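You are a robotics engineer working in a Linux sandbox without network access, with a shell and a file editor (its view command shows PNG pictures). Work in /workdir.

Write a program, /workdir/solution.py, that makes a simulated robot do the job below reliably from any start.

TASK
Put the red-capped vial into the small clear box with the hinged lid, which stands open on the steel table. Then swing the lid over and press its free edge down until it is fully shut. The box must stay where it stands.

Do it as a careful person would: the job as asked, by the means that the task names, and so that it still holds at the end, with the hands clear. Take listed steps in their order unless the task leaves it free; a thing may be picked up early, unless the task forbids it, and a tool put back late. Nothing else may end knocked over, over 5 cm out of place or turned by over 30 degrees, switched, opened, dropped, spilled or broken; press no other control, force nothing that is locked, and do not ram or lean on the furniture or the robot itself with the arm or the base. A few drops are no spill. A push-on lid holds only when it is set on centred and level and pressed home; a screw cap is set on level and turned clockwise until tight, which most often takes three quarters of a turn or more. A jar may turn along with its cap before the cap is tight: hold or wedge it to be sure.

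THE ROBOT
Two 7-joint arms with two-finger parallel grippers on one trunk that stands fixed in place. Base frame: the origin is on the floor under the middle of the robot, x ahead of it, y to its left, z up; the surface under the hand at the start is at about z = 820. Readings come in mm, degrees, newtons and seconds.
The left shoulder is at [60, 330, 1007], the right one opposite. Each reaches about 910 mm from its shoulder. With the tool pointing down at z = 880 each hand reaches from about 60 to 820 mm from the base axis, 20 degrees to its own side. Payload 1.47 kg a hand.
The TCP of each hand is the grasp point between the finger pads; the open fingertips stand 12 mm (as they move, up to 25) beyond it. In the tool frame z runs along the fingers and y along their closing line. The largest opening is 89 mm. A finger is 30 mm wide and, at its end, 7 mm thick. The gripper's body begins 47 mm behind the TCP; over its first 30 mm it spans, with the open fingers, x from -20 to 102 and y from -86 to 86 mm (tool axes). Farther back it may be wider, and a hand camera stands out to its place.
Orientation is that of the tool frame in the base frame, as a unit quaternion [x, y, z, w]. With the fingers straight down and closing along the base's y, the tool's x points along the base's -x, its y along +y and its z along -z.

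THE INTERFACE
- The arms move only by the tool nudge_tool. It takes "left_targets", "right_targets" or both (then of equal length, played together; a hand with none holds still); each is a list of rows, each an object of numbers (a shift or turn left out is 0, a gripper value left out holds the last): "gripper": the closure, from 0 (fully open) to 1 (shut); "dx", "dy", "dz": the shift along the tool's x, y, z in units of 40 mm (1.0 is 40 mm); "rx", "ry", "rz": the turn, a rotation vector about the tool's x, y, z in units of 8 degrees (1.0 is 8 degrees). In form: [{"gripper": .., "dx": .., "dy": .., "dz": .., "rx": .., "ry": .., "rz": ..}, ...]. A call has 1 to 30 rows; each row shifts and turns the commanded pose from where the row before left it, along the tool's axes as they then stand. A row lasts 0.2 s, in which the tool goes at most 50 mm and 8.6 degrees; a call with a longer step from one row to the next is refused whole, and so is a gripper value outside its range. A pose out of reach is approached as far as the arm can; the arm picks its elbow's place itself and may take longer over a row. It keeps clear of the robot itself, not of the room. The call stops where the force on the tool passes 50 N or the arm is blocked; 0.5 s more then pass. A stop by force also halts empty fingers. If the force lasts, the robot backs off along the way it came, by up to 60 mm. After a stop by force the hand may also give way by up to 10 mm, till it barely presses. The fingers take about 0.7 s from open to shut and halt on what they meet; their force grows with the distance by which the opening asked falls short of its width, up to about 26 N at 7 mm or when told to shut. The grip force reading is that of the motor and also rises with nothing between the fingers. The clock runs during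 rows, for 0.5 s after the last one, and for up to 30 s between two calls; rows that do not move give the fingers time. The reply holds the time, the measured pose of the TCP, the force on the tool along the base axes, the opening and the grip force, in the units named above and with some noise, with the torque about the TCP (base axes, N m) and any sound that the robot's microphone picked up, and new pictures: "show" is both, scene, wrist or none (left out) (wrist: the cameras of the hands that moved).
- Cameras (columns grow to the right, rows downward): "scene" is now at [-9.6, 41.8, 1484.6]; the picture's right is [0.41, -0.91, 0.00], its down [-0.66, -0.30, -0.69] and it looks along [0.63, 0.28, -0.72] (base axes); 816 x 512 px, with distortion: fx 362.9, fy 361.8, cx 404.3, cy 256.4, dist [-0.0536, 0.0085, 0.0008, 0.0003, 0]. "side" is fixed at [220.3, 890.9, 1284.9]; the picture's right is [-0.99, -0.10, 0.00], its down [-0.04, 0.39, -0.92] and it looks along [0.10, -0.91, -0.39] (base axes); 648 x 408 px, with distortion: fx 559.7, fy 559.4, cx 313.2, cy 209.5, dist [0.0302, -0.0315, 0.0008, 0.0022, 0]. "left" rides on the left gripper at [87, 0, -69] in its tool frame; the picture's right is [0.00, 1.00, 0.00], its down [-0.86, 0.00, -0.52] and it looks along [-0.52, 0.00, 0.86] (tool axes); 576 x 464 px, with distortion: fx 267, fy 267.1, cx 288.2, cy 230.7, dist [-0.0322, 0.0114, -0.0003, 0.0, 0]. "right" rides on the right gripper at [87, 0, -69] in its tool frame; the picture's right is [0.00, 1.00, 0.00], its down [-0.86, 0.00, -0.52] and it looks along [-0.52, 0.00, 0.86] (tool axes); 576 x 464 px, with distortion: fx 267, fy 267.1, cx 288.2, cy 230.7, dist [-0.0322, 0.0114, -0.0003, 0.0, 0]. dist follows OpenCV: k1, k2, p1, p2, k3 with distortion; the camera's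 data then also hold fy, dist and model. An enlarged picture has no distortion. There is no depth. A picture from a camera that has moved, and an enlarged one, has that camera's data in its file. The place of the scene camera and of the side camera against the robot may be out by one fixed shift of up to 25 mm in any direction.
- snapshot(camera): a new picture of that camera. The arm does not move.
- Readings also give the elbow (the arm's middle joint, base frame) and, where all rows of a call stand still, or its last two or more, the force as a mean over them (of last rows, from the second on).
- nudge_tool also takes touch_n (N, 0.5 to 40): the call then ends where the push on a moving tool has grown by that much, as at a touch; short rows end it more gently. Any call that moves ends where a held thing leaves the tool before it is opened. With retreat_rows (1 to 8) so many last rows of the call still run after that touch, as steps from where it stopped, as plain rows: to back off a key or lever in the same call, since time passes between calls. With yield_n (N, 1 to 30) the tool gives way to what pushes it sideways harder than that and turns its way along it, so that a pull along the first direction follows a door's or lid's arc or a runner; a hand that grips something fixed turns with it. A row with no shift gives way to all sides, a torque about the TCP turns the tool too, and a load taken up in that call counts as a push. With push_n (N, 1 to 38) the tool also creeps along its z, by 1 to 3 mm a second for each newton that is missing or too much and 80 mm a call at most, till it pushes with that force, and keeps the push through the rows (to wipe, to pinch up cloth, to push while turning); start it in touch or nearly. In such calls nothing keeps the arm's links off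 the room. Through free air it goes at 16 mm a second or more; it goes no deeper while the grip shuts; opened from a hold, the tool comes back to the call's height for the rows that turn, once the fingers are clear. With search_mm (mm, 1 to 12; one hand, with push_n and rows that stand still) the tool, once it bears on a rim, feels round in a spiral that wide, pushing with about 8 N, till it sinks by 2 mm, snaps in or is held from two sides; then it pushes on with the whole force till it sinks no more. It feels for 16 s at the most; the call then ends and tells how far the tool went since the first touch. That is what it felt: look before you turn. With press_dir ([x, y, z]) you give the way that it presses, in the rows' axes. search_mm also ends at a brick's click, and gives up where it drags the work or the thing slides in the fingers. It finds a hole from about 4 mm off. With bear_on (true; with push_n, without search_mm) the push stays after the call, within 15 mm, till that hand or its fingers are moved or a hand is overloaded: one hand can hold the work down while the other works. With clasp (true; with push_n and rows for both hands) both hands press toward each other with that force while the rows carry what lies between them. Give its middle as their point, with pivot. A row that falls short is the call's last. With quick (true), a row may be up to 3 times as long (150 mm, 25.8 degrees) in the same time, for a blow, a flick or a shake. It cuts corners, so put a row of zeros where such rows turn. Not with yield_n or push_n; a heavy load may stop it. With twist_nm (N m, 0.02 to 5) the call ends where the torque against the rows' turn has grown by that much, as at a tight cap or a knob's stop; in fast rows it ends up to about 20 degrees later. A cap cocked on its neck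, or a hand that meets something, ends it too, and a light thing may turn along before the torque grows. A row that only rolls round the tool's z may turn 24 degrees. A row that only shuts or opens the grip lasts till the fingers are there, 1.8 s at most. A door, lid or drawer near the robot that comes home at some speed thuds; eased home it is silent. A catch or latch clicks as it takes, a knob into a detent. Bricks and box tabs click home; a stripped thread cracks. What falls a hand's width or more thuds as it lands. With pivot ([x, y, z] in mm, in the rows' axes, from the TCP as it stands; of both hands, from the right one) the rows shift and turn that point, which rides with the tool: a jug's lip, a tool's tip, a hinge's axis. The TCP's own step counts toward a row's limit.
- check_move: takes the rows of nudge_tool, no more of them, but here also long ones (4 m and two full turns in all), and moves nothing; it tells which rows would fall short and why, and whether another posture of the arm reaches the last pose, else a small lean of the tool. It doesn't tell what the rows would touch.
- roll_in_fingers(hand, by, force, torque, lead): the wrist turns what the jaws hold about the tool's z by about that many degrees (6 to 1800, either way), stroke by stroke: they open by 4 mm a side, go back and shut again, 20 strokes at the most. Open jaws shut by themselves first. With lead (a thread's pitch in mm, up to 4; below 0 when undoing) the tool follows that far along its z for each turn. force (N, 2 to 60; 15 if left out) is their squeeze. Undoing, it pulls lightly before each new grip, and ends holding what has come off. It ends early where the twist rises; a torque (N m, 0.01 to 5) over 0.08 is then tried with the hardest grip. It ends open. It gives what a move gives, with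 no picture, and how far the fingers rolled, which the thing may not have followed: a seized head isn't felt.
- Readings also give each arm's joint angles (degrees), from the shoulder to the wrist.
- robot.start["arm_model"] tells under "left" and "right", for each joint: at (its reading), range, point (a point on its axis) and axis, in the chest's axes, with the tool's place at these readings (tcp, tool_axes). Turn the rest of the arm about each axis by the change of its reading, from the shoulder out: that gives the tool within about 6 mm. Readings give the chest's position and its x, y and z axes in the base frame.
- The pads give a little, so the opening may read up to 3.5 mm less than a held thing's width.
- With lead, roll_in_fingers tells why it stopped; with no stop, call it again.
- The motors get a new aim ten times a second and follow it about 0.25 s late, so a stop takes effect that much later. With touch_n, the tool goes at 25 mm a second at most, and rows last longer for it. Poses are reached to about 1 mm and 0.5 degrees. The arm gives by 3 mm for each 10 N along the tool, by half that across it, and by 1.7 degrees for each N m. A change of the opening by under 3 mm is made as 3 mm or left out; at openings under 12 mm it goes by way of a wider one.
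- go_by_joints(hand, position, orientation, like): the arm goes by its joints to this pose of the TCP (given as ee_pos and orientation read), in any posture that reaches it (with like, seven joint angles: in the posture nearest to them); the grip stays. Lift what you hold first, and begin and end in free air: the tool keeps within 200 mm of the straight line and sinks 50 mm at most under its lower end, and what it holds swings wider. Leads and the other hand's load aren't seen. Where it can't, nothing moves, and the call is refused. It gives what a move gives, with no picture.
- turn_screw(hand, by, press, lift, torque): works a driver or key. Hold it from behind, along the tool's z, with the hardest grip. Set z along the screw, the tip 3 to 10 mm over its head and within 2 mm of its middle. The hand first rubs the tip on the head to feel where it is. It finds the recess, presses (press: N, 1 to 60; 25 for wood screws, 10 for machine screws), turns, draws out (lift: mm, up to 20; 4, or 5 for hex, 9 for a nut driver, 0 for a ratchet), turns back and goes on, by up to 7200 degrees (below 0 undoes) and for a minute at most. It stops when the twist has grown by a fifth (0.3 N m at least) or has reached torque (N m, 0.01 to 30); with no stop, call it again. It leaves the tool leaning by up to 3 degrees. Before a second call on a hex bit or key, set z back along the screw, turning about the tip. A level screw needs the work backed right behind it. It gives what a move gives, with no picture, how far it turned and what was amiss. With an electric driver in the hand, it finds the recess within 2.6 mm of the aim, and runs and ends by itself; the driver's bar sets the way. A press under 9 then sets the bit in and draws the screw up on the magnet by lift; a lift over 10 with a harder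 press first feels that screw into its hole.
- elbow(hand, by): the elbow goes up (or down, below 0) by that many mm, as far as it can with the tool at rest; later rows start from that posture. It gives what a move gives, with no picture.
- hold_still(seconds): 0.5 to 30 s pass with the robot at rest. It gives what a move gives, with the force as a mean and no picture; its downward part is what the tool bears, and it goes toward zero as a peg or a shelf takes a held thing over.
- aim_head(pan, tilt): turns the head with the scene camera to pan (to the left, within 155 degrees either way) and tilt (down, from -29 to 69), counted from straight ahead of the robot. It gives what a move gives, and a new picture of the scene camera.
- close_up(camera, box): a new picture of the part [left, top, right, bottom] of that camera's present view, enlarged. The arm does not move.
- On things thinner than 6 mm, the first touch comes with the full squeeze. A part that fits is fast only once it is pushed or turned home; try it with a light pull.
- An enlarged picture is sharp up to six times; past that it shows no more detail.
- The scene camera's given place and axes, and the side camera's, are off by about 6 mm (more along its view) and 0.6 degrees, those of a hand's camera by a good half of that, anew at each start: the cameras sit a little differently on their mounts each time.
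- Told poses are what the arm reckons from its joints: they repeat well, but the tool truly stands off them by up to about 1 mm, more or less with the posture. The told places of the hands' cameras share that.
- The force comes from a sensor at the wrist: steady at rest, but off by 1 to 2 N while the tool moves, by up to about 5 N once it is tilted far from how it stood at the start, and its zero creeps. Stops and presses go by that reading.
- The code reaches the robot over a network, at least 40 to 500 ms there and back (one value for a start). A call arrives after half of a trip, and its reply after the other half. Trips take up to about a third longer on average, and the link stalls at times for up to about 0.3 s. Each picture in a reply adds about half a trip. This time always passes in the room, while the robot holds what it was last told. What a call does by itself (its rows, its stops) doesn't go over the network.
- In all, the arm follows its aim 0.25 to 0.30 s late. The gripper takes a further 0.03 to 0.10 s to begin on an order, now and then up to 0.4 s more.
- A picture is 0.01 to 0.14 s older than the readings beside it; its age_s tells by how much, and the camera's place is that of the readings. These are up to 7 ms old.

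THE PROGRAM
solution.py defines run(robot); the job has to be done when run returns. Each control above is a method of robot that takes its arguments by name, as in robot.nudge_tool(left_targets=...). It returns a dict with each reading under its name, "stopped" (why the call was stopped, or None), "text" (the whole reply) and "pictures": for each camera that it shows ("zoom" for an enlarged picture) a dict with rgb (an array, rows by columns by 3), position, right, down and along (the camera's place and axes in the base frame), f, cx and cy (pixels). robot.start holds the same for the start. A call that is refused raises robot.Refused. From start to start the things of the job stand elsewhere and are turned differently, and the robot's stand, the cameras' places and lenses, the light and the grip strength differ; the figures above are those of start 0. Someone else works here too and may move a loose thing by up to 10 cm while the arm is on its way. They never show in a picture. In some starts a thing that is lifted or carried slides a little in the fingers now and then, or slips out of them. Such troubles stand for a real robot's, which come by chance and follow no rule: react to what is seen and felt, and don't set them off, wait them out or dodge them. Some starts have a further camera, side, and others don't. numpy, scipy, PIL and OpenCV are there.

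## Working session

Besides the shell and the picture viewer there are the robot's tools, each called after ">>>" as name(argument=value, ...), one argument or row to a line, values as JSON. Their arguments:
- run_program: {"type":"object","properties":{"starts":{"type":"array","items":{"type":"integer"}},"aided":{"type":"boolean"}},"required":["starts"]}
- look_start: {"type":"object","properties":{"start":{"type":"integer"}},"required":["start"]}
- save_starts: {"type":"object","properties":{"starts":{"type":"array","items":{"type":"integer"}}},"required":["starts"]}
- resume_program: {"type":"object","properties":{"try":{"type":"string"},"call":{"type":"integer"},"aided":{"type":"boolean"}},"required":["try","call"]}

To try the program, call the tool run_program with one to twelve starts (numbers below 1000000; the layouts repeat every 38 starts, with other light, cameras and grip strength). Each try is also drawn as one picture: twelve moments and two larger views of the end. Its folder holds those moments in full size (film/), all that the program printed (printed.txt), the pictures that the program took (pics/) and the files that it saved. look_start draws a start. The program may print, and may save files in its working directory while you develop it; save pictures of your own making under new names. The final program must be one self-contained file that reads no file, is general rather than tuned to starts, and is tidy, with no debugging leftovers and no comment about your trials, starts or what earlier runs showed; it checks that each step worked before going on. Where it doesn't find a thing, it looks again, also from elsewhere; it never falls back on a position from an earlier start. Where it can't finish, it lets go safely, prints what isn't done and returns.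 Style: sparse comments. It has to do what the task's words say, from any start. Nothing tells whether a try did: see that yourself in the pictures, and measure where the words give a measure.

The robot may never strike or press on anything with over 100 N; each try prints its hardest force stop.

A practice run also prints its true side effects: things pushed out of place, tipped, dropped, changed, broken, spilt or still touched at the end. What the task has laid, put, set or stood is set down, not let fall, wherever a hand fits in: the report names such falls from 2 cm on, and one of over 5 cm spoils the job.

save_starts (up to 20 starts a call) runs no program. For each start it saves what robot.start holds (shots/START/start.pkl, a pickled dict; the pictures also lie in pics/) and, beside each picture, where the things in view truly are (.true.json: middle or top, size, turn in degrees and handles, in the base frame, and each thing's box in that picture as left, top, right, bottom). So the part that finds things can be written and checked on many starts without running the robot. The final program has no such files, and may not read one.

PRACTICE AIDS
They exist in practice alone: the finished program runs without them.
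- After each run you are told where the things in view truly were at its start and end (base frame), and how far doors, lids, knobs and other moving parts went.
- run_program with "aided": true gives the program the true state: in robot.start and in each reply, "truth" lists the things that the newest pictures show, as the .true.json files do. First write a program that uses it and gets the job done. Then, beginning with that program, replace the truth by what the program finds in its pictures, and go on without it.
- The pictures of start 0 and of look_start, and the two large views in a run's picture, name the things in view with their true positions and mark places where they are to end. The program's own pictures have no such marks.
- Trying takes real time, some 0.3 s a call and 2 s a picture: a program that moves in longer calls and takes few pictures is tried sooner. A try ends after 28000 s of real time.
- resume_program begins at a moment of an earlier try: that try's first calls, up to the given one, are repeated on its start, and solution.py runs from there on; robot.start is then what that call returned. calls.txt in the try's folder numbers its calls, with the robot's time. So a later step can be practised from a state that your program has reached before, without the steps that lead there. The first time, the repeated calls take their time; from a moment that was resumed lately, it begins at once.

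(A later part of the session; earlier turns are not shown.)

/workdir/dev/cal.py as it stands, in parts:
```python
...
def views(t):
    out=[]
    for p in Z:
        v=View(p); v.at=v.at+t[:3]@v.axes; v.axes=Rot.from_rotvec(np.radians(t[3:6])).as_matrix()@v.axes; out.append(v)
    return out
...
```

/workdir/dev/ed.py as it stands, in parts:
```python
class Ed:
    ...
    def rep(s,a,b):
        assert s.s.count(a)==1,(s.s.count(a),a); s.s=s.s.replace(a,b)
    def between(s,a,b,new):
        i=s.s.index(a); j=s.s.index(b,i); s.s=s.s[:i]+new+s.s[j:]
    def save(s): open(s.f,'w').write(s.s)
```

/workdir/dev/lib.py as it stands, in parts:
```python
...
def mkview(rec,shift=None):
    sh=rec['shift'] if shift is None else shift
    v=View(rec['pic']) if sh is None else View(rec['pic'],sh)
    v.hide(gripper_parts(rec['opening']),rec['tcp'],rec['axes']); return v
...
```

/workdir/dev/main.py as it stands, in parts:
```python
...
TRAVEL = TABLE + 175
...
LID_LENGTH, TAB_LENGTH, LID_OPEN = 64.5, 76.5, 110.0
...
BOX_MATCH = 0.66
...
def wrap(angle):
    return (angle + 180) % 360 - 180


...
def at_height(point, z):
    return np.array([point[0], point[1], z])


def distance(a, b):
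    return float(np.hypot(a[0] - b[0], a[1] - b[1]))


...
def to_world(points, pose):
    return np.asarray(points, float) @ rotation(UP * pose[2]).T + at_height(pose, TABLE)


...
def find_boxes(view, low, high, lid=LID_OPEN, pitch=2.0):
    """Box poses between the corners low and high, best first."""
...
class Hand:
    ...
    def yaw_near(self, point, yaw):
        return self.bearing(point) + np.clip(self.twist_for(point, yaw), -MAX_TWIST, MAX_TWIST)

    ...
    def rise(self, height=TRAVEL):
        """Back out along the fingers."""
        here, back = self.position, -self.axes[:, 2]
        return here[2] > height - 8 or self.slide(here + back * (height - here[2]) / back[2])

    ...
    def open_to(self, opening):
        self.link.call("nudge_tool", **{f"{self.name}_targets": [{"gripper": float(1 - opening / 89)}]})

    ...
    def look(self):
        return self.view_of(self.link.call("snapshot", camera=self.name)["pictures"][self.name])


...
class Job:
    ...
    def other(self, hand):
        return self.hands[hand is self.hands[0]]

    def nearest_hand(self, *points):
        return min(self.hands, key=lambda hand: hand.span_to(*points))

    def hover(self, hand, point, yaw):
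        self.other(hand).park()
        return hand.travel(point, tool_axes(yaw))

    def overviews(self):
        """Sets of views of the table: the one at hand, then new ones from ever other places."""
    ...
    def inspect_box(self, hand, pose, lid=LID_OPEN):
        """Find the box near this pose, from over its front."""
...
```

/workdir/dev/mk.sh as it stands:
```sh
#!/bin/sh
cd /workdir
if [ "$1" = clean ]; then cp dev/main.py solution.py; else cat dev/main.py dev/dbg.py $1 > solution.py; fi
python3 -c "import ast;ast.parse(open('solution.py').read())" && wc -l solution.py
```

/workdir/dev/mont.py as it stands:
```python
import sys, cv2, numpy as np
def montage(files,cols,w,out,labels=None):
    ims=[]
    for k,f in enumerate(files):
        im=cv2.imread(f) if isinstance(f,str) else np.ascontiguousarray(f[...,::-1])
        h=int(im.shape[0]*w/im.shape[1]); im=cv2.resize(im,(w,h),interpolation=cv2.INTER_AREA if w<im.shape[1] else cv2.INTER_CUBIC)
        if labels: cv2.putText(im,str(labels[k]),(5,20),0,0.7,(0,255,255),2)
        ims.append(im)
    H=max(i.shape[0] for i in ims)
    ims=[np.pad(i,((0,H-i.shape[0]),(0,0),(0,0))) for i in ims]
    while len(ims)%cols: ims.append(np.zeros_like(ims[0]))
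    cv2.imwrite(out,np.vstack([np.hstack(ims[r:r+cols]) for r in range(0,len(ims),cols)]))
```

```bash
cd /workdir/dev; cat ed.py; cat dbg.py; cat x_lid.py; cat x_moved.py; cat x_drop.py; cat brief.py
```

```text
class Ed:
    def __init__(s,f='/workdir/dev/main.py'): s.f=f; s.s=open(f).read()
    def rep(s,a,b):
        assert s.s.count(a)==1,(s.s.count(a),a); s.s=s.s.replace(a,b)
    def between(s,a,b,new):
        i=s.s.index(a); j=s.s.index(b,i); s.s=s.s[:i]+new+s.s[j:]
    def save(s): open(s.f,'w').write(s.s)


# ======== dev tracing
def _f(x):
    if isinstance(x,Hand): return x.name
    if isinstance(x,Box): return f'Box({np.round(x.pose,1)} s={x.score:.2f} lid={x.lid})'
    if isinstance(x,Vial): return f'Vial({np.round(x.cap,1)} ax={np.round(x.axis,2)} n={len(x.clutter)})'
    if isinstance(x,Grasp): return f'Grasp({np.round(x.tcp,1)} yaw={yaw_and_tilt(x.axes)[0]:.0f} lean={x.lean} w={x.width} o={x.opening})'
    if isinstance(x,np.ndarray): return str(np.round(x,1)) if x.size<4 else '[..]'
    if isinstance(x,(tuple,list)): return '('+','.join(_f(y) for y in x[:4])+')'
    if isinstance(x,float): return f'{x:.2f}'
    if isinstance(x,(View,Job,LineMatcher)): return ''
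    return str(x)
_n=[0]; _log=[]
def _p(*a): _log.append(' '.join(map(str,a)))
def _trace(owner,name,static=False):
    g=globals(); fn=g[name] if owner is None else getattr(owner,name)
    def w(*a,**k):
        r=fn(*a,**k); _p(f'#{_n[0]} {name}',_f(a),'->',_f(r)); return r
    if owner is None: g[name]=w
    else: setattr(owner,name,staticmethod(w) if static else w)
for _x in ('lens_error','box_hints','vial_hints','locate_cap','read_vial','plan_grasp','plan_release'):
    if _x in globals(): _trace(None,_x)
for _x in ('inspect_box','pick','set_down','put_in_box','pass_on','swing_and_press','box_is_still_there','carry_to','lid_looks_shut'):
    if hasattr(Job,_x): _trace(Job,_x)
_trace(Job,'cap_shift',True); _trace(LineMatcher,'lid_gap')
_fb=find_boxes
def find_boxes(v,lo,hi,*a):
    r=_fb(v,lo,hi,*a)
    if r and hi[0]-lo[0]<400:
        o=[b for b in r if distance(b.pose,r[0].pose)>8 or abs(wrap(b.pose[2]-r[0].pose[2]))>10]
        _p(f'#{_n[0]} find_boxes',_f(r[0]),'next',_f(o[0]) if o else None)
    return r
_rf=LineMatcher.refine
def _refine(s,m,p):
    r=_rf(s,m,p)
    import sys
    if sys._getframe(1).f_code.co_name not in('find_boxes','<listcomp>'): _p(f'#{_n[0]}   refine',_f(r))
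    return r
LineMatcher.refine=_refine
_call=Link.call
def _lc(s,c,**k):
    _n[0]+=1
    r=_call(s,c,**k); st=s.state
    h='left' if 'left_targets' in k else 'right' if 'right_targets' in k else None
    heard=[l for l in r['text'].split('\n') if l.startswith('heard')]
    if h: _p(f'#{_n[0]}     mv',h,len(k[h+'_targets']),k.get('touch_n',''),st[h+'_ee_pos'],'F',st[h+'_contact_force'],'w',st[h+'_width'],'J7',st[h+'_joint angles'][6],'t',st['clock'],(r['stopped'] or '')[:110],heard or '')
    if r.get('truth') and c=='snapshot':
        T={}
        for t in r['truth']: T.setdefault(t['name'],{}).update(t)
        v,b,l=T.get('red-capped vial',{}),T.get('lidded sample box',{}),T.get('sample box lid',{})
        _p(f'#{_n[0]}       TRUE vial',v.get('centre'),v.get('tilt'),'box',b.get('centre',b.get('top')),b.get('yaw'),'lid',l.get('now'))
    return r
Link.call=_lc
_views={}; _truth={}
_vo=Hand.view_of
def _view_of(s,p):
    v=_vo(s,p); T=s.link.state.get('truth')
    _views[_n[0] or s.name]=dict(hand=s.name,pic={k:x for k,x in p.items()},shift=s.lens_shift,tcp=s.position,axes=s.axes,opening=s.opening,truth=T)
    return v
Hand.view_of=_view_of
_run=run
def run(robot):
    try: _run(robot)
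    finally:
        open('trace.txt','w').write('\n'.join(_log)+'\n')
        import pickle; pickle.dump(_views,open('views.pkl','wb'))

def _exp(robot):
    job=Job(robot); job.find_box()
    hand=job.nearest_hand(job.box.middle, job.box.behind_lid); job.other(hand).park()
    pose=job.box.pose
    full=lid_sweep(115)
    axes=tool_axes(hand.yaw_near(job.box.middle,pose[2]-90))
    def looks(tag):
        hand.rise(TABLE+130)
        hand.open_to(89)
        for k,(y,z,dyaw,lean) in enumerate(((0,175,0,0),(-20,105,0,0),(-55,105,0,0),(-30,100,0,25))):
            hand.move(to_world([0,y,z],pose),tool_axes(hand.yaw_near(job.box.middle,pose[2]-90+dyaw),lean))
            hand.look(); _p(f'#{_n[0]} LOOK {tag} {k}',np.round(pose,1))
        hand.move(to_world([0,0,130],pose),axes); hand.shut()
    hand.shut()
    path=to_world(full,pose)+TIP*UP
    hand.travel(at_height(path[0],TRAVEL),axes); hand.slide(path[0],touch_n=3)
    hand.follow([(p,axes) for p in path[:-1]],touch_n=5)
    looks('a')
    for a in (6,3):
        p=to_world(np.add(lid_point(0,61,a),[0,FINGER_HALF,TIP]),pose)
        hand.slide(at_height(p,hand.position[2])); hand.slide(p+10*UP); hand.slide(p,1.0,touch_n=5); looks(a)
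    p=to_world(np.add(lid_point(0,61,0),[0,FINGER_HALF,TIP]),pose)
    hand.slide(at_height(p,hand.position[2])); hand.slide(p+10*UP); hand.slide(p-6*UP,1.0,touch_n=9); looks(0)
_run=_exp

# pretend that things stood elsewhere when they were surveyed
_st=dict(v=0,b=0,l=0)
_fv=Job.find_vial
def _find_vial(self,last):
    h,v=_fv(self,last); rng=np.random.default_rng(int(v.cap[0]*10))
    if not _st['v']:
        _st['v']=1; d=heading(rng.uniform(0,360))*rng.uniform(20,100); v.cap=v.cap+d; v.clutter=v.clutter+d; _p('FAKE vial',d)
    return h,v
Job.find_vial=_find_vial
def _fake(self,key):
    if not _st[key]:
        _st[key]=1; rng=np.random.default_rng(int(self.box.pose[0]*10)+len(_log))
        d=heading(rng.uniform(0,360))*rng.uniform(10,100); d[2]=rng.uniform(-30,30); self.box.pose=self.box.pose+d; _p('FAKE box',d)
_pib=Job.put_in_box
def _put(self): _fake(self,'b'); return _pib(self)
Job.put_in_box=_put
_sap=Job.swing_and_press
def _sw(self,h): _fake(self,'l'); return _sap(self,h)
Job.swing_and_press=_sw
_lls=Job.lid_looks_shut
def _ll(self,h):
    r=_lls(self,h); _st['n']=_st.get('n',0)+1
    return r and _st['n']>1
Job.lid_looks_shut=_ll

_dropped=[0]
_ct=Job.carry_to
def _carry(self,tcp,axes):
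    if not _dropped[0]:
        _dropped[0]=1
        h=self.holder; rng=np.random.default_rng(int(abs(h.position[0])*10))
        f=rng.uniform(0.0,0.7)
        h.rise()
        p=h.position+(at_height(tcp,TRAVEL)-h.position)*f
        h.move(p,tool_axes(h.yaw_carried_to(p),self.grasp.lean))
        d=(at_height(tcp,TRAVEL)-p); d=d/np.linalg.norm(d)*20@h.axes/40
        row=dict(dx=d[0],dy=d[1],dz=d[2])
        self.link.call('nudge_tool',**{h.name+'_targets':[dict(row,gripper=0.6),dict(row,gripper=0.6),dict(row,gripper=0.6)]})
        h.shut(); _p('DROPPED at',h.position)
        return self.still_held()
    return _ct(self,tcp,axes)
Job.carry_to=_carry
import sys,re,numpy as np
num=lambda s:[float(x) for x in re.findall(r'-?\d+\.?\d*',s)]
for r in sys.argv[1:]:
    L=open(r+'/trace.txt').read().split('\n'); g=lambda k:[l for l in L if re.match(r'#\d+ +'+k,l)]
    vh=num(g('vial_hints')[0].split('->')[1])[:2]; rv=[num(l.split('->')[1])[:2] for l in g('read_vial') if 'None' not in l]
    bh=num(g('box_hints')[0].split('->')[1])[:2]; ib=[num(l.split('->')[1]) for l in g('inspect_box') if 'None' not in l]
    cs=[np.hypot(*num(l.split('->')[1])[:2]) if 'None' not in l else 99 for l in g('cap_shift')]
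    rf=[num(l.split('refine')[1])[3] for l in g('refine')]
    sd=[]
    for i,l in enumerate(L):
        if ' set_down' in l:
            z=num(l.split('(,')[1])[2]; m=[x for x in L[:i] if ' mv ' in x and ('2.5 [' in x)]
            if m: sd.append(round(num(m[-1].split('[')[1])[2]-z,1))
    pz=[num(l.split('[')[1])[2] for l in L if ' mv ' in l and ' 9.0 [' in l]
    heard=set(x for l in L for x in re.findall(r"heard[^']*",l))
    fails=[l.split()[1] for l in L if l.endswith('False') or l.endswith('None') and not 'put_in_box' in l]
    print(r[5:],'dv %.0f db %.0f'%(np.hypot(*np.subtract(vh,rv[0])),np.hypot(*np.subtract(bh,ib[-1][:2]))),'box %.2f'%min(b[3] for b in ib),'still %.2f'%min(rf),'cap %.1f'%max(cs),'sd',sd,'pz',pz,'gap',[l.split('-> ')[1] for l in g('lid_gap')],'lean',[re.search(r'lean=(\d+)',l).group(1) for l in g('plan_grasp') if 'lean' in l],fails,[h[:30] for h in heard])
```

```bash
cd /workdir; python3 - <<'E'
import json,glob,collections
h=collections.defaultdict(list)
for f in sorted(glob.glob('shots/*/pics/*scene*.true.json')):
    d=json.load(open(f))
    items=d if isinstance(d,list) else d.get('things',d)
    if f.startswith('shots/0/'): print(json.dumps(d)[:900])
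    try:
        for t in items:
            h[t['name']].append(t.get('size'))
    except Exception as e:
        print(e);break
for k,v in h.items(): print(k,len(v),v[0])
E
```

```text
{"time_s": 0.0, "things": [{"name": "red-capped vial", "centre": [448.0, -40.0, 839.0], "size": [16.0, 16.0, 38.0], "yaw": 67.0, "tilt": 0, "foot_top_z": [820.0, 858.0], "box": [525, 331, 537, 347]}, {"name": "lidded sample box", "top": [361.0, 276.0, 823.0], "size": [80.0, 55.0], "yaw": 157.0}, {"name": "sample box lid", "centre": [343.0, 233.0, 900.0], "handles": [[337.0, 221.0, 935.0]], "moves": "turns", "axis": [0.92, -0.4, 0.0], "pivot": [348.0, 245.0, 867.0], "now": 110.1, "shut_open": [0.0, 115.0], "box": [363, 298, 405, 336]}, {"name": "front dust flap", "centre": [510.0, 70.0, 873.0], "handles": [[505.0, 70.0, 883.0]], "moves": "turns", "axis": [0.07, -1.0, 0.0], "pivot": [515.0, 71.0, 860.0], "now": 112.0, "shut_open": [0.0, 150.0], "box": [480, 286, 497, 294]}, {"name": "carton lid", "centre": [576.0, 45.0, 877.0], "handles": [[577.0, 36.0, 890.0]], "moves": "turns", "axis": [
red-capped vial 38 [16.0, 16.0, 38.0]
lidded sample box 74 [80.0, 55.0]
sample box lid 38 None
front dust flap 76 None
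carton lid 53 None
packed vial 145 [16.0, 16.0, 38.0]
flip-off cap 21 [15.0, 15.0, 4.0]
rear dust flap 27 None
filled carton 9 [38.0, 118.0, 41.0]
green-capped vial 15 [16.0, 16.0, 34.0]
kitchen scale tare button 8 None
oil-stained carton 4 [38.0, 118.0, 41.0]
tool drawer 6 None
carton drawer 4 None
kitchen scale 3 [170.0, 220.0, 18.0]
empty carton 11 [38.0, 118.0, 41.0]
transparent box 7 [160.0, 110.0, 55.0]
vial rack 2 [32.0, 124.0, 18.0]
reject tray 1 [90.0, 120.0, 45.0]
capless vial 1 [16.0, 16.0, 34.0]
```

```bash
cd /workdir/dev; cp main.py main_v2.py; python3 - <<'E'
from ed import Ed
e=Ed()
e.between('    def inspect_box(self, hand, pose, lid=LID_OPEN):','        for views in self.overviews():\n            for pose in box_hints', '''    def inspect_box(self, hand, pose, lids=(LID_OPEN,)):
        """Find the box near this pose from over its front, shifting the view if glare hides it."""
        viewpoints = [(0, 25, 0), (0, -30, 0), (40, 50, 0)]
        for _ in range(6):
            point = at_height(to_world(viewpoints[0], pose), TRAVEL + 15)
            if not self.hover(hand, point, hand.yaw_near(point, pose[2] - 90)):
                return None
            box = box_near(hand.look(), pose, lids)
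            if box and box.score > BOX_HINT and not box.is_near(pose, 35, 25):
                pose = box.pose
                continue
            if box and box.score > (BOX_AGAIN if self.box and box.is_near(self.box.pose, 4, 4) else BOX_MATCH):
                return box
            viewpoints.pop(0)
            if not viewpoints:
                break
        return None

    def find_box(self, hand=None, lids=(LID_OPEN,)):
        box = self.box and self.inspect_box(hand or self.nearest_hand(self.box.middle), self.box.pose, lids)
        if box:
            self.box = box
            return
''')
e.rep('BOX_MATCH = 0.66\n','BOX_HINT, BOX_AGAIN, BOX_MATCH = 0.54, 0.56, 0.66\n')
e.rep('''    def holds(self, point):''','''    def is_near(self, pose, shift, turn):
        return distance(self.pose, pose) < shift and abs(wrap(self.pose[2] - pose[2])) < turn

    def holds(self, point):''')
e.rep('''def box_hints(views):''','''def box_near(view, pose, lids):
    """The best box round this pose. One with its lid down looks alike from front and back."""
    boxes = [box for lid in lids for box in find_boxes(view, pose[:2] - 130, pose[:2] + 130, lid, 1.5)
             if lid == LID_OPEN or box.is_near(pose, np.inf, 90)]
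    return max(boxes, key=lambda box: box.score, default=None)


def box_hints(views):''')
e.rep('''        return sum(max([other.score - 0.45 for other in boxes
                        if distance(box.pose, other.pose) < 40
                        and abs(wrap(box.pose[2] - other.pose[2])) < 12] + [0]) for boxes in found)
''','''        return sum(max([other.score - 0.45 for other in boxes if other.is_near(box.pose, 40, 12)] + [0])
                   for boxes in found)
''')
e.rep('return score > BOX_MATCH - 0.1 and distance','return score > BOX_AGAIN and distance')
e.rep('''        for _ in range(4):
            hand = self.nearest_hand(self.box.middle, self.box.behind_lid)
            hand.rise()
            hand.open_to(89)
            self.find_box(hand, (LID_OPEN, 0, 85, 25, 55))
''','''        for attempt in range(4):
            hand = self.nearest_hand(self.box.middle, self.box.behind_lid)
            hand.rise()
            hand.open_to(89)
            self.find_box(hand, (LID_OPEN, 85, 55, 25, 0) if attempt else (LID_OPEN,))
''')
e.save()
E
./mk.sh dev/x_moved.py
```

```text
1074 solution.py
```

```bash
cd /workdir/dev; python3 - <<'E'
from ed import Ed
e=Ed()
e.rep('for attempt in range(4):','for _ in range(4):')
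e.rep('(LID_OPEN, 85, 55, 25, 0) if attempt else (LID_OPEN,))','(LID_OPEN, 85, 55, 25, 0))')
e.save()
E
cat lib.py; ls ../runs | tail -40 | tr '\n' ' '; grep -n "inspect_box" ../runs/012_*67*/trace.txt
```

```text
import sys,pickle,json,re
sys.path.insert(0,'/workdir/dev')
from main import *
from mont import montage
def truth(rec):
    T={}
    for t in rec['truth'] or []: T.setdefault(t['name'],{}).update(t)
    return T
def mkview(rec,shift=None):
    sh=rec['shift'] if shift is None else shift
    v=View(rec['pic']) if sh is None else View(rec['pic'],sh)
    v.hide(gripper_parts(rec['opening']),rec['tcp'],rec['axes']); return v
def true_box(rec):
    b=truth(rec)['lidded sample box']; c=b.get('centre',b.get('top')); return np.array([c[0],c[1],b['yaw']])
def draw(v,lines,pose,z=3,col=(255,0,0),im=None):
    if im is None: im=cv2.resize(v.rgb,None,fx=z,fy=z,interpolation=cv2.INTER_CUBIC)
    for a,b in lines:
        P=(v.project(to_world([a,b],pose))+.5)*z-.5
        cv2.line(im,*[tuple(int(round(c)) for c in p) for p in P],col,1)
    return im
003_start10 004_start0 005_start10 006_start1 006_start2 006_start4 007_start1 007_start2 007_start7 008_start38 008_start39 008_start40 008_start41 008_start43 008_start44 009_start45 009_start46 009_start47 009_start48 009_start49 009_start50 009_start51 009_start52 010_start53 010_start54 010_start55 010_start56 010_start57 010_start58 010_start59 010_start60 011_start61 011_start62 011_start63 011_start64 012_start65 012_start66 012_start67 012_start68 8:#3 inspect_box (,left,[478.5   4.   85. ]) -> Box([482.5   5.   83.5] s=0.86 lid=110.0)
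68:#38 inspect_box (,right,[544.3  -7.3  68.1],110.00) -> Box([481.8   2.7  83.5] s=0.86 lid=110.0)
96:#54 inspect_box (,left,[481.8   2.7  83.5],110.00) -> Box([482.3   5.2  84. ] s=0.86 lid=110.0)
101:#57 inspect_box (,left,[482.3   5.2  84. ],110.00) -> Box([482.3   5.7  83.5] s=0.87 lid=110.0)
116:#65 inspect_box (,left,[508.3  40.   60.7],110.00) -> Box([482.3   5.   83.5] s=0.84 lid=110.0)
137:#79 inspect_box (,left,[482.3   5.   83.5],110.00) -> None
141:#81 inspect_box (,left,[482.3   5.   83.5],0) -> None
145:#83 inspect_box (,left,[482.3   5.   83.5],85) -> None
149:#85 inspect_box (,left,[482.3   5.   83.5],25) -> None
153:#87 inspect_box (,left,[482.3   5.   83.5],55) -> None
158:#89 inspect_box (,left,[478.5   4.   85. ]) -> None
163:#92 inspect_box (,right,[625.  -24.   80.5]) -> None
168:#95 inspect_box (,left,[378.  414.   93.5]) -> None
179:#104 inspect_box (,left,[513.    8.   88.5]) -> None
183:#106 inspect_box (,left,[337.5 105.5 271.5]) -> None
187:#108 inspect_box (,left,[300.  170.   93.5]) -> None
198:#117 inspect_box (,left,[484.5   0.  445. ]) -> None
206:#122 inspect_box (,right,[ 732. -253.   92.]) -> None
210:#124 inspect_box (,right,[298.5 -33.   88. ]) -> None
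222:#134 inspect_box (,left,[486.    7.   83.5]) -> None
227:#137 inspect_box (,right,[ 300.  -523.5   90.5]) -> None
232:#140 inspect_box (,left,[304.  176.   88.5]) -> None
```

```bash
cd /workdir/dev; cat > t_near.py <<'E'
from lib import *
import glob,time
for r in sorted(glob.glob('../runs/01[012]_*')+glob.glob('../runs/009_*')):
    V=pickle.load(open(r+'/views.pkl','rb')); L=open(r+'/trace.txt').read().split('\n')
    out=[]
    for l in L:
        m=re.match(r'#(\d+) inspect_box \(,\w+,\[([^\]]*)\],([\d.]+)\) -> (.*)',l)
        if not m or int(m[1]) not in V: continue
        pose=np.array([float(x) for x in m[2].split()]); v=mkview(V[int(m[1])]); t=time.time()
        s={lid:box_near(v,pose,(lid,)) for lid in (LID_OPEN,85,55,25,0)}
        b=max(s.values(),key=lambda b:b.score if b else 0)
        out.append('#%s lid %d d%.0f [%s]'%(m[1],b.lid,distance(b.pose,pose),' '.join('%.2f'%x.score if x else '-' for x in s.values())))
    print(r[8:],' | '.join(out[-3:]),'%.1fs'%(time.time()-t))
E
python3 t_near.py
```

```text
009_start45 #38 lid 110 d1 [0.86 0.63 0.64 0.59 0.74] | #41 lid 110 d0 [0.86 0.63 0.64 0.60 0.75] 2.1s
009_start46 #35 lid 110 d0 [0.92 0.67 0.69 0.63 0.78] | #38 lid 110 d1 [0.92 0.68 0.69 0.62 0.77] 2.1s
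009_start47 #35 lid 110 d0 [0.82 0.61 0.64 0.58 0.72] | #38 lid 110 d0 [0.84 0.62 0.65 0.59 0.73] 2.1s
009_start48 #34 lid 110 d0 [0.88 0.66 0.68 0.62 0.76] | #37 lid 110 d0 [0.88 0.67 0.68 0.62 0.76] 2.1s
009_start49 #35 lid 110 d0 [0.88 0.67 0.68 0.61 0.77] | #38 lid 110 d0 [0.89 0.68 0.69 0.63 0.78] 2.1s
009_start50 #34 lid 110 d0 [0.88 0.66 0.68 0.61 0.74] | #37 lid 110 d0 [0.88 0.65 0.68 0.60 0.75] 2.1s
009_start51 #34 lid 110 d1 [0.89 0.66 0.69 0.61 0.74] | #37 lid 110 d0 [0.88 0.65 0.68 0.59 0.74] 2.1s
009_start52 #35 lid 110 d0 [0.85 0.61 0.66 0.60 0.75] | #38 lid 110 d0 [0.85 0.61 0.64 0.60 0.73] 2.0s
010_start53 #35 lid 110 d1 [0.83 0.67 0.64 0.59 0.72] | #38 lid 110 d0 [0.85 0.66 0.64 0.59 0.72] 2.1s
010_start54 #34 lid 110 d1 [0.86 0.63 0.65 0.61 0.72] | #37 lid 110 d0 [0.84 0.62 0.65 0.61 0.73] 2.0s
010_start55 #34 lid 110 d0 [0.84 0.62 0.64 0.58 0.70] | #37 lid 110 d2 [0.86 0.63 0.65 0.59 0.72] 2.1s
010_start56 #38 lid 110 d0 [0.90 0.66 0.68 0.61 0.75] | #41 lid 110 d0 [0.90 0.66 0.68 0.61 0.76] 2.0s
010_start57 #37 lid 110 d0 [0.83 0.62 0.64 0.59 0.73] | #40 lid 110 d0 [0.81 0.60 0.63 0.57 0.71] 2.0s
010_start58 #35 lid 110 d1 [0.85 0.66 0.66 0.63 0.76] | #39 lid 110 d0 [0.84 0.64 0.69 0.59 0.75] 2.1s
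010_start59 #34 lid 110 d1 [0.87 0.66 0.68 0.62 0.73] | #37 lid 110 d0 [0.87 0.65 0.67 0.63 0.73] 2.1s
010_start60 #35 lid 110 d0 [0.83 0.58 0.67 0.56 0.71] | #38 lid 110 d0 [0.83 0.57 0.66 0.56 0.71] 2.1s
011_start61 #56 lid 110 d0 [0.80 0.57 0.57 0.54 0.64] | #59 lid 110 d1 [0.77 0.54 0.58 0.52 0.64] 2.0s
011_start62  2.0s
011_start63 #60 lid 110 d1 [0.85 0.62 0.65 0.59 0.73] | #63 lid 110 d1 [0.84 0.61 0.67 0.58 0.73] 2.1s
011_start64 #69 lid 110 d2 [0.86 0.62 0.63 0.58 0.70] | #72 lid 110 d0 [0.86 0.62 0.64 0.58 0.71] 2.0s
012_start65 #59 lid 110 d47 [0.84 0.62 0.65 0.56 0.73] | #73 lid 0 d3 [0.50 0.37 0.53 0.45 0.67] | #75 lid 0 d3 [0.47 0.38 0.54 0.44 0.67] 2.0s
012_start66 #62 lid 110 d45 [0.87 0.67 0.67 0.61 0.77] | #78 lid 0 d1 [0.45 0.48 0.51 0.58 0.76] | #80 lid 0 d1 [0.56 0.55 0.63 0.64 0.87] 2.1s
012_start67 #83 lid 0 d1 [0.43 0.38 0.47 0.41 0.68] | #85 lid 0 d1 [0.41 0.37 0.45 0.42 0.66] | #87 lid 0 d1 [0.42 0.37 0.47 0.41 0.68] 2.1s
012_start68 #82 lid 110 d51 [0.86 0.66 0.64 0.60 0.73] | #96 lid 0 d1 [0.51 0.50 0.61 0.62 0.86] | #98 lid 0 d1 [0.52 0.50 0.59 0.61 0.86] 2.0s
```

```bash
cd /workdir; dev/mk.sh dev/x_moved.py
```

```text
1074 solution.py
```

>>> run_program(
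  starts=[67],
  aided=true,
)

```text
start 67: the program ran to its end; ended at 199 s after 99 calls; force stops 0; side effects: none; picture: runs/013_start67/film.png
truly, at the start (base frame, mm): red-capped vial middle [387.0, -232.0, 839.0], turned 66.0 degrees; lidded sample box top [481.0, 4.0, 823.0], turned 84.0 degrees; sample box lid middle [435.0, 9.0, 900.0], turned to 110.1 degrees (shut 0.0, open 115.0); front dust flap middle [637.0, -109.0, 873.0], turned to 112.0 degrees (shut 0.0, open 150.0); transparent box middle [641.0, -230.0, 847.0], turned -88.0 degrees; lidded sample box middle [481.0, 4.0, 843.0], turned 84.0 degrees; front dust flap middle [562.0, 120.0, 873.0], turned to 112.0 degrees (shut 0.0, open 150.0); vial rack middle [636.0, -375.0, 829.0], turned -90.0 degrees; carton lid middle [671.0, -47.0, 877.0], turned to 125.0 degrees (shut 0.0, open 165.0); tool drawer middle [487.0, -218.0, 700.0], slid to 0.0 (shut 0.0, open 300.0); packed vial middle [582.0, 130.0, 841.0], turned 153.0 degrees; carton lid middle [628.0, 95.0, 877.0], turned to 125.0 degrees (shut 0.0, open 165.0); packed vial middle [584.0, 113.0, 841.0], turned -75.0 degrees; empty carton middle [641.0, -45.0, 840.0], turned -4.0 degrees; flip-off cap middle [606.0, 205.0, 856.0], turned -90.0 degrees; packed vial middle [603.0, 132.0, 841.0], turned 81.0 degrees
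truly, at the end (base frame, mm): red-capped vial middle [483.0, 2.0, 843.0], turned 90.0 degrees; lidded sample box top [483.0, 3.0, 823.0], turned 84.0 degrees; sample box lid middle [485.0, 3.0, 868.0], turned to -0.0 degrees (shut 0.0, open 115.0); lidded sample box middle [483.0, 3.0, 843.0], turned 84.0 degrees; front dust flap middle [562.0, 120.0, 873.0], turned to 112.0 degrees (shut 0.0, open 150.0); rear dust flap middle [646.0, 20.0, 873.0], turned to 118.0 degrees (shut 0.0, open 150.0); carton lid middle [628.0, 95.0, 877.0], turned to 125.0 degrees (shut 0.0, open 165.0); carton lid middle [671.0, -47.0, 877.0], turned to 125.0 degrees (shut 0.0, open 165.0); front dust flap middle [637.0, -109.0, 873.0], turned to 112.0 degrees (shut 0.0, open 150.0); packed vial middle [584.0, 113.0, 841.0], turned -75.0 degrees; packed vial middle [582.0, 130.0, 841.0], turned 153.0 degrees; packed vial middle [605.0, 115.0, 841.0], turned -37.0 degrees; empty carton middle [641.0, -45.0, 840.0], turned -4.0 degrees; packed vial middle [603.0, 132.0, 841.0], turned 81.0 degrees; packed vial middle [626.0, 116.0, 841.0], turned 126.0 degrees; packed vial middle [625.0, 133.0, 841.0], turned 39.0 degrees
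truly, parts that move: sample box lid turns from 0 (shut) to 115 (open) degrees: 110.1 at the start, -0 to 110.1 on the way, -0 at the end; front dust flap turns from 0 (shut) to 150 (open) degrees: 112 at the start, 112 to 112 on the way, 112 at the end; front dust flap turns from 0 (shut) to 150 (open) degrees: 112 at the start, 112 to 112 on the way, 112 at the end; carton lid turns from 0 (shut) to 165 (open) degrees: 125 at the start, 125 to 125 on the way, 125 at the end; tool drawer slides from 0 (shut) to 300 (open) mm: 0 at the start, 0 to 0 on the way, 0 at the end; carton lid turns from 0 (shut) to 165 (open) degrees: 125 at the start, 125 to 125 on the way, 125 at the end; front dust flap turns from 0 (shut) to 150 (open) degrees: 112 at the start, 112 to 112 on the way, 112 at the end; carton lid turns from 0 (shut) to 165 (open) degrees: 125 at the start, 125 to 125 on the way, 125 at the end
Done: the vial is in the box and the lid is shut.
```

```bash
cd /workdir; dev/mk.sh; cat dev/sum.sh
```

```text
1049 solution.py
#!/bin/sh
# short view of a trace
for r in "$@"; do echo "== $r: $(cat $r/printed.txt | tail -3)"; grep -vE "  mv |TRUE|refine|carry_to" $r/trace.txt | cut -c1-${W:-170}; done
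```

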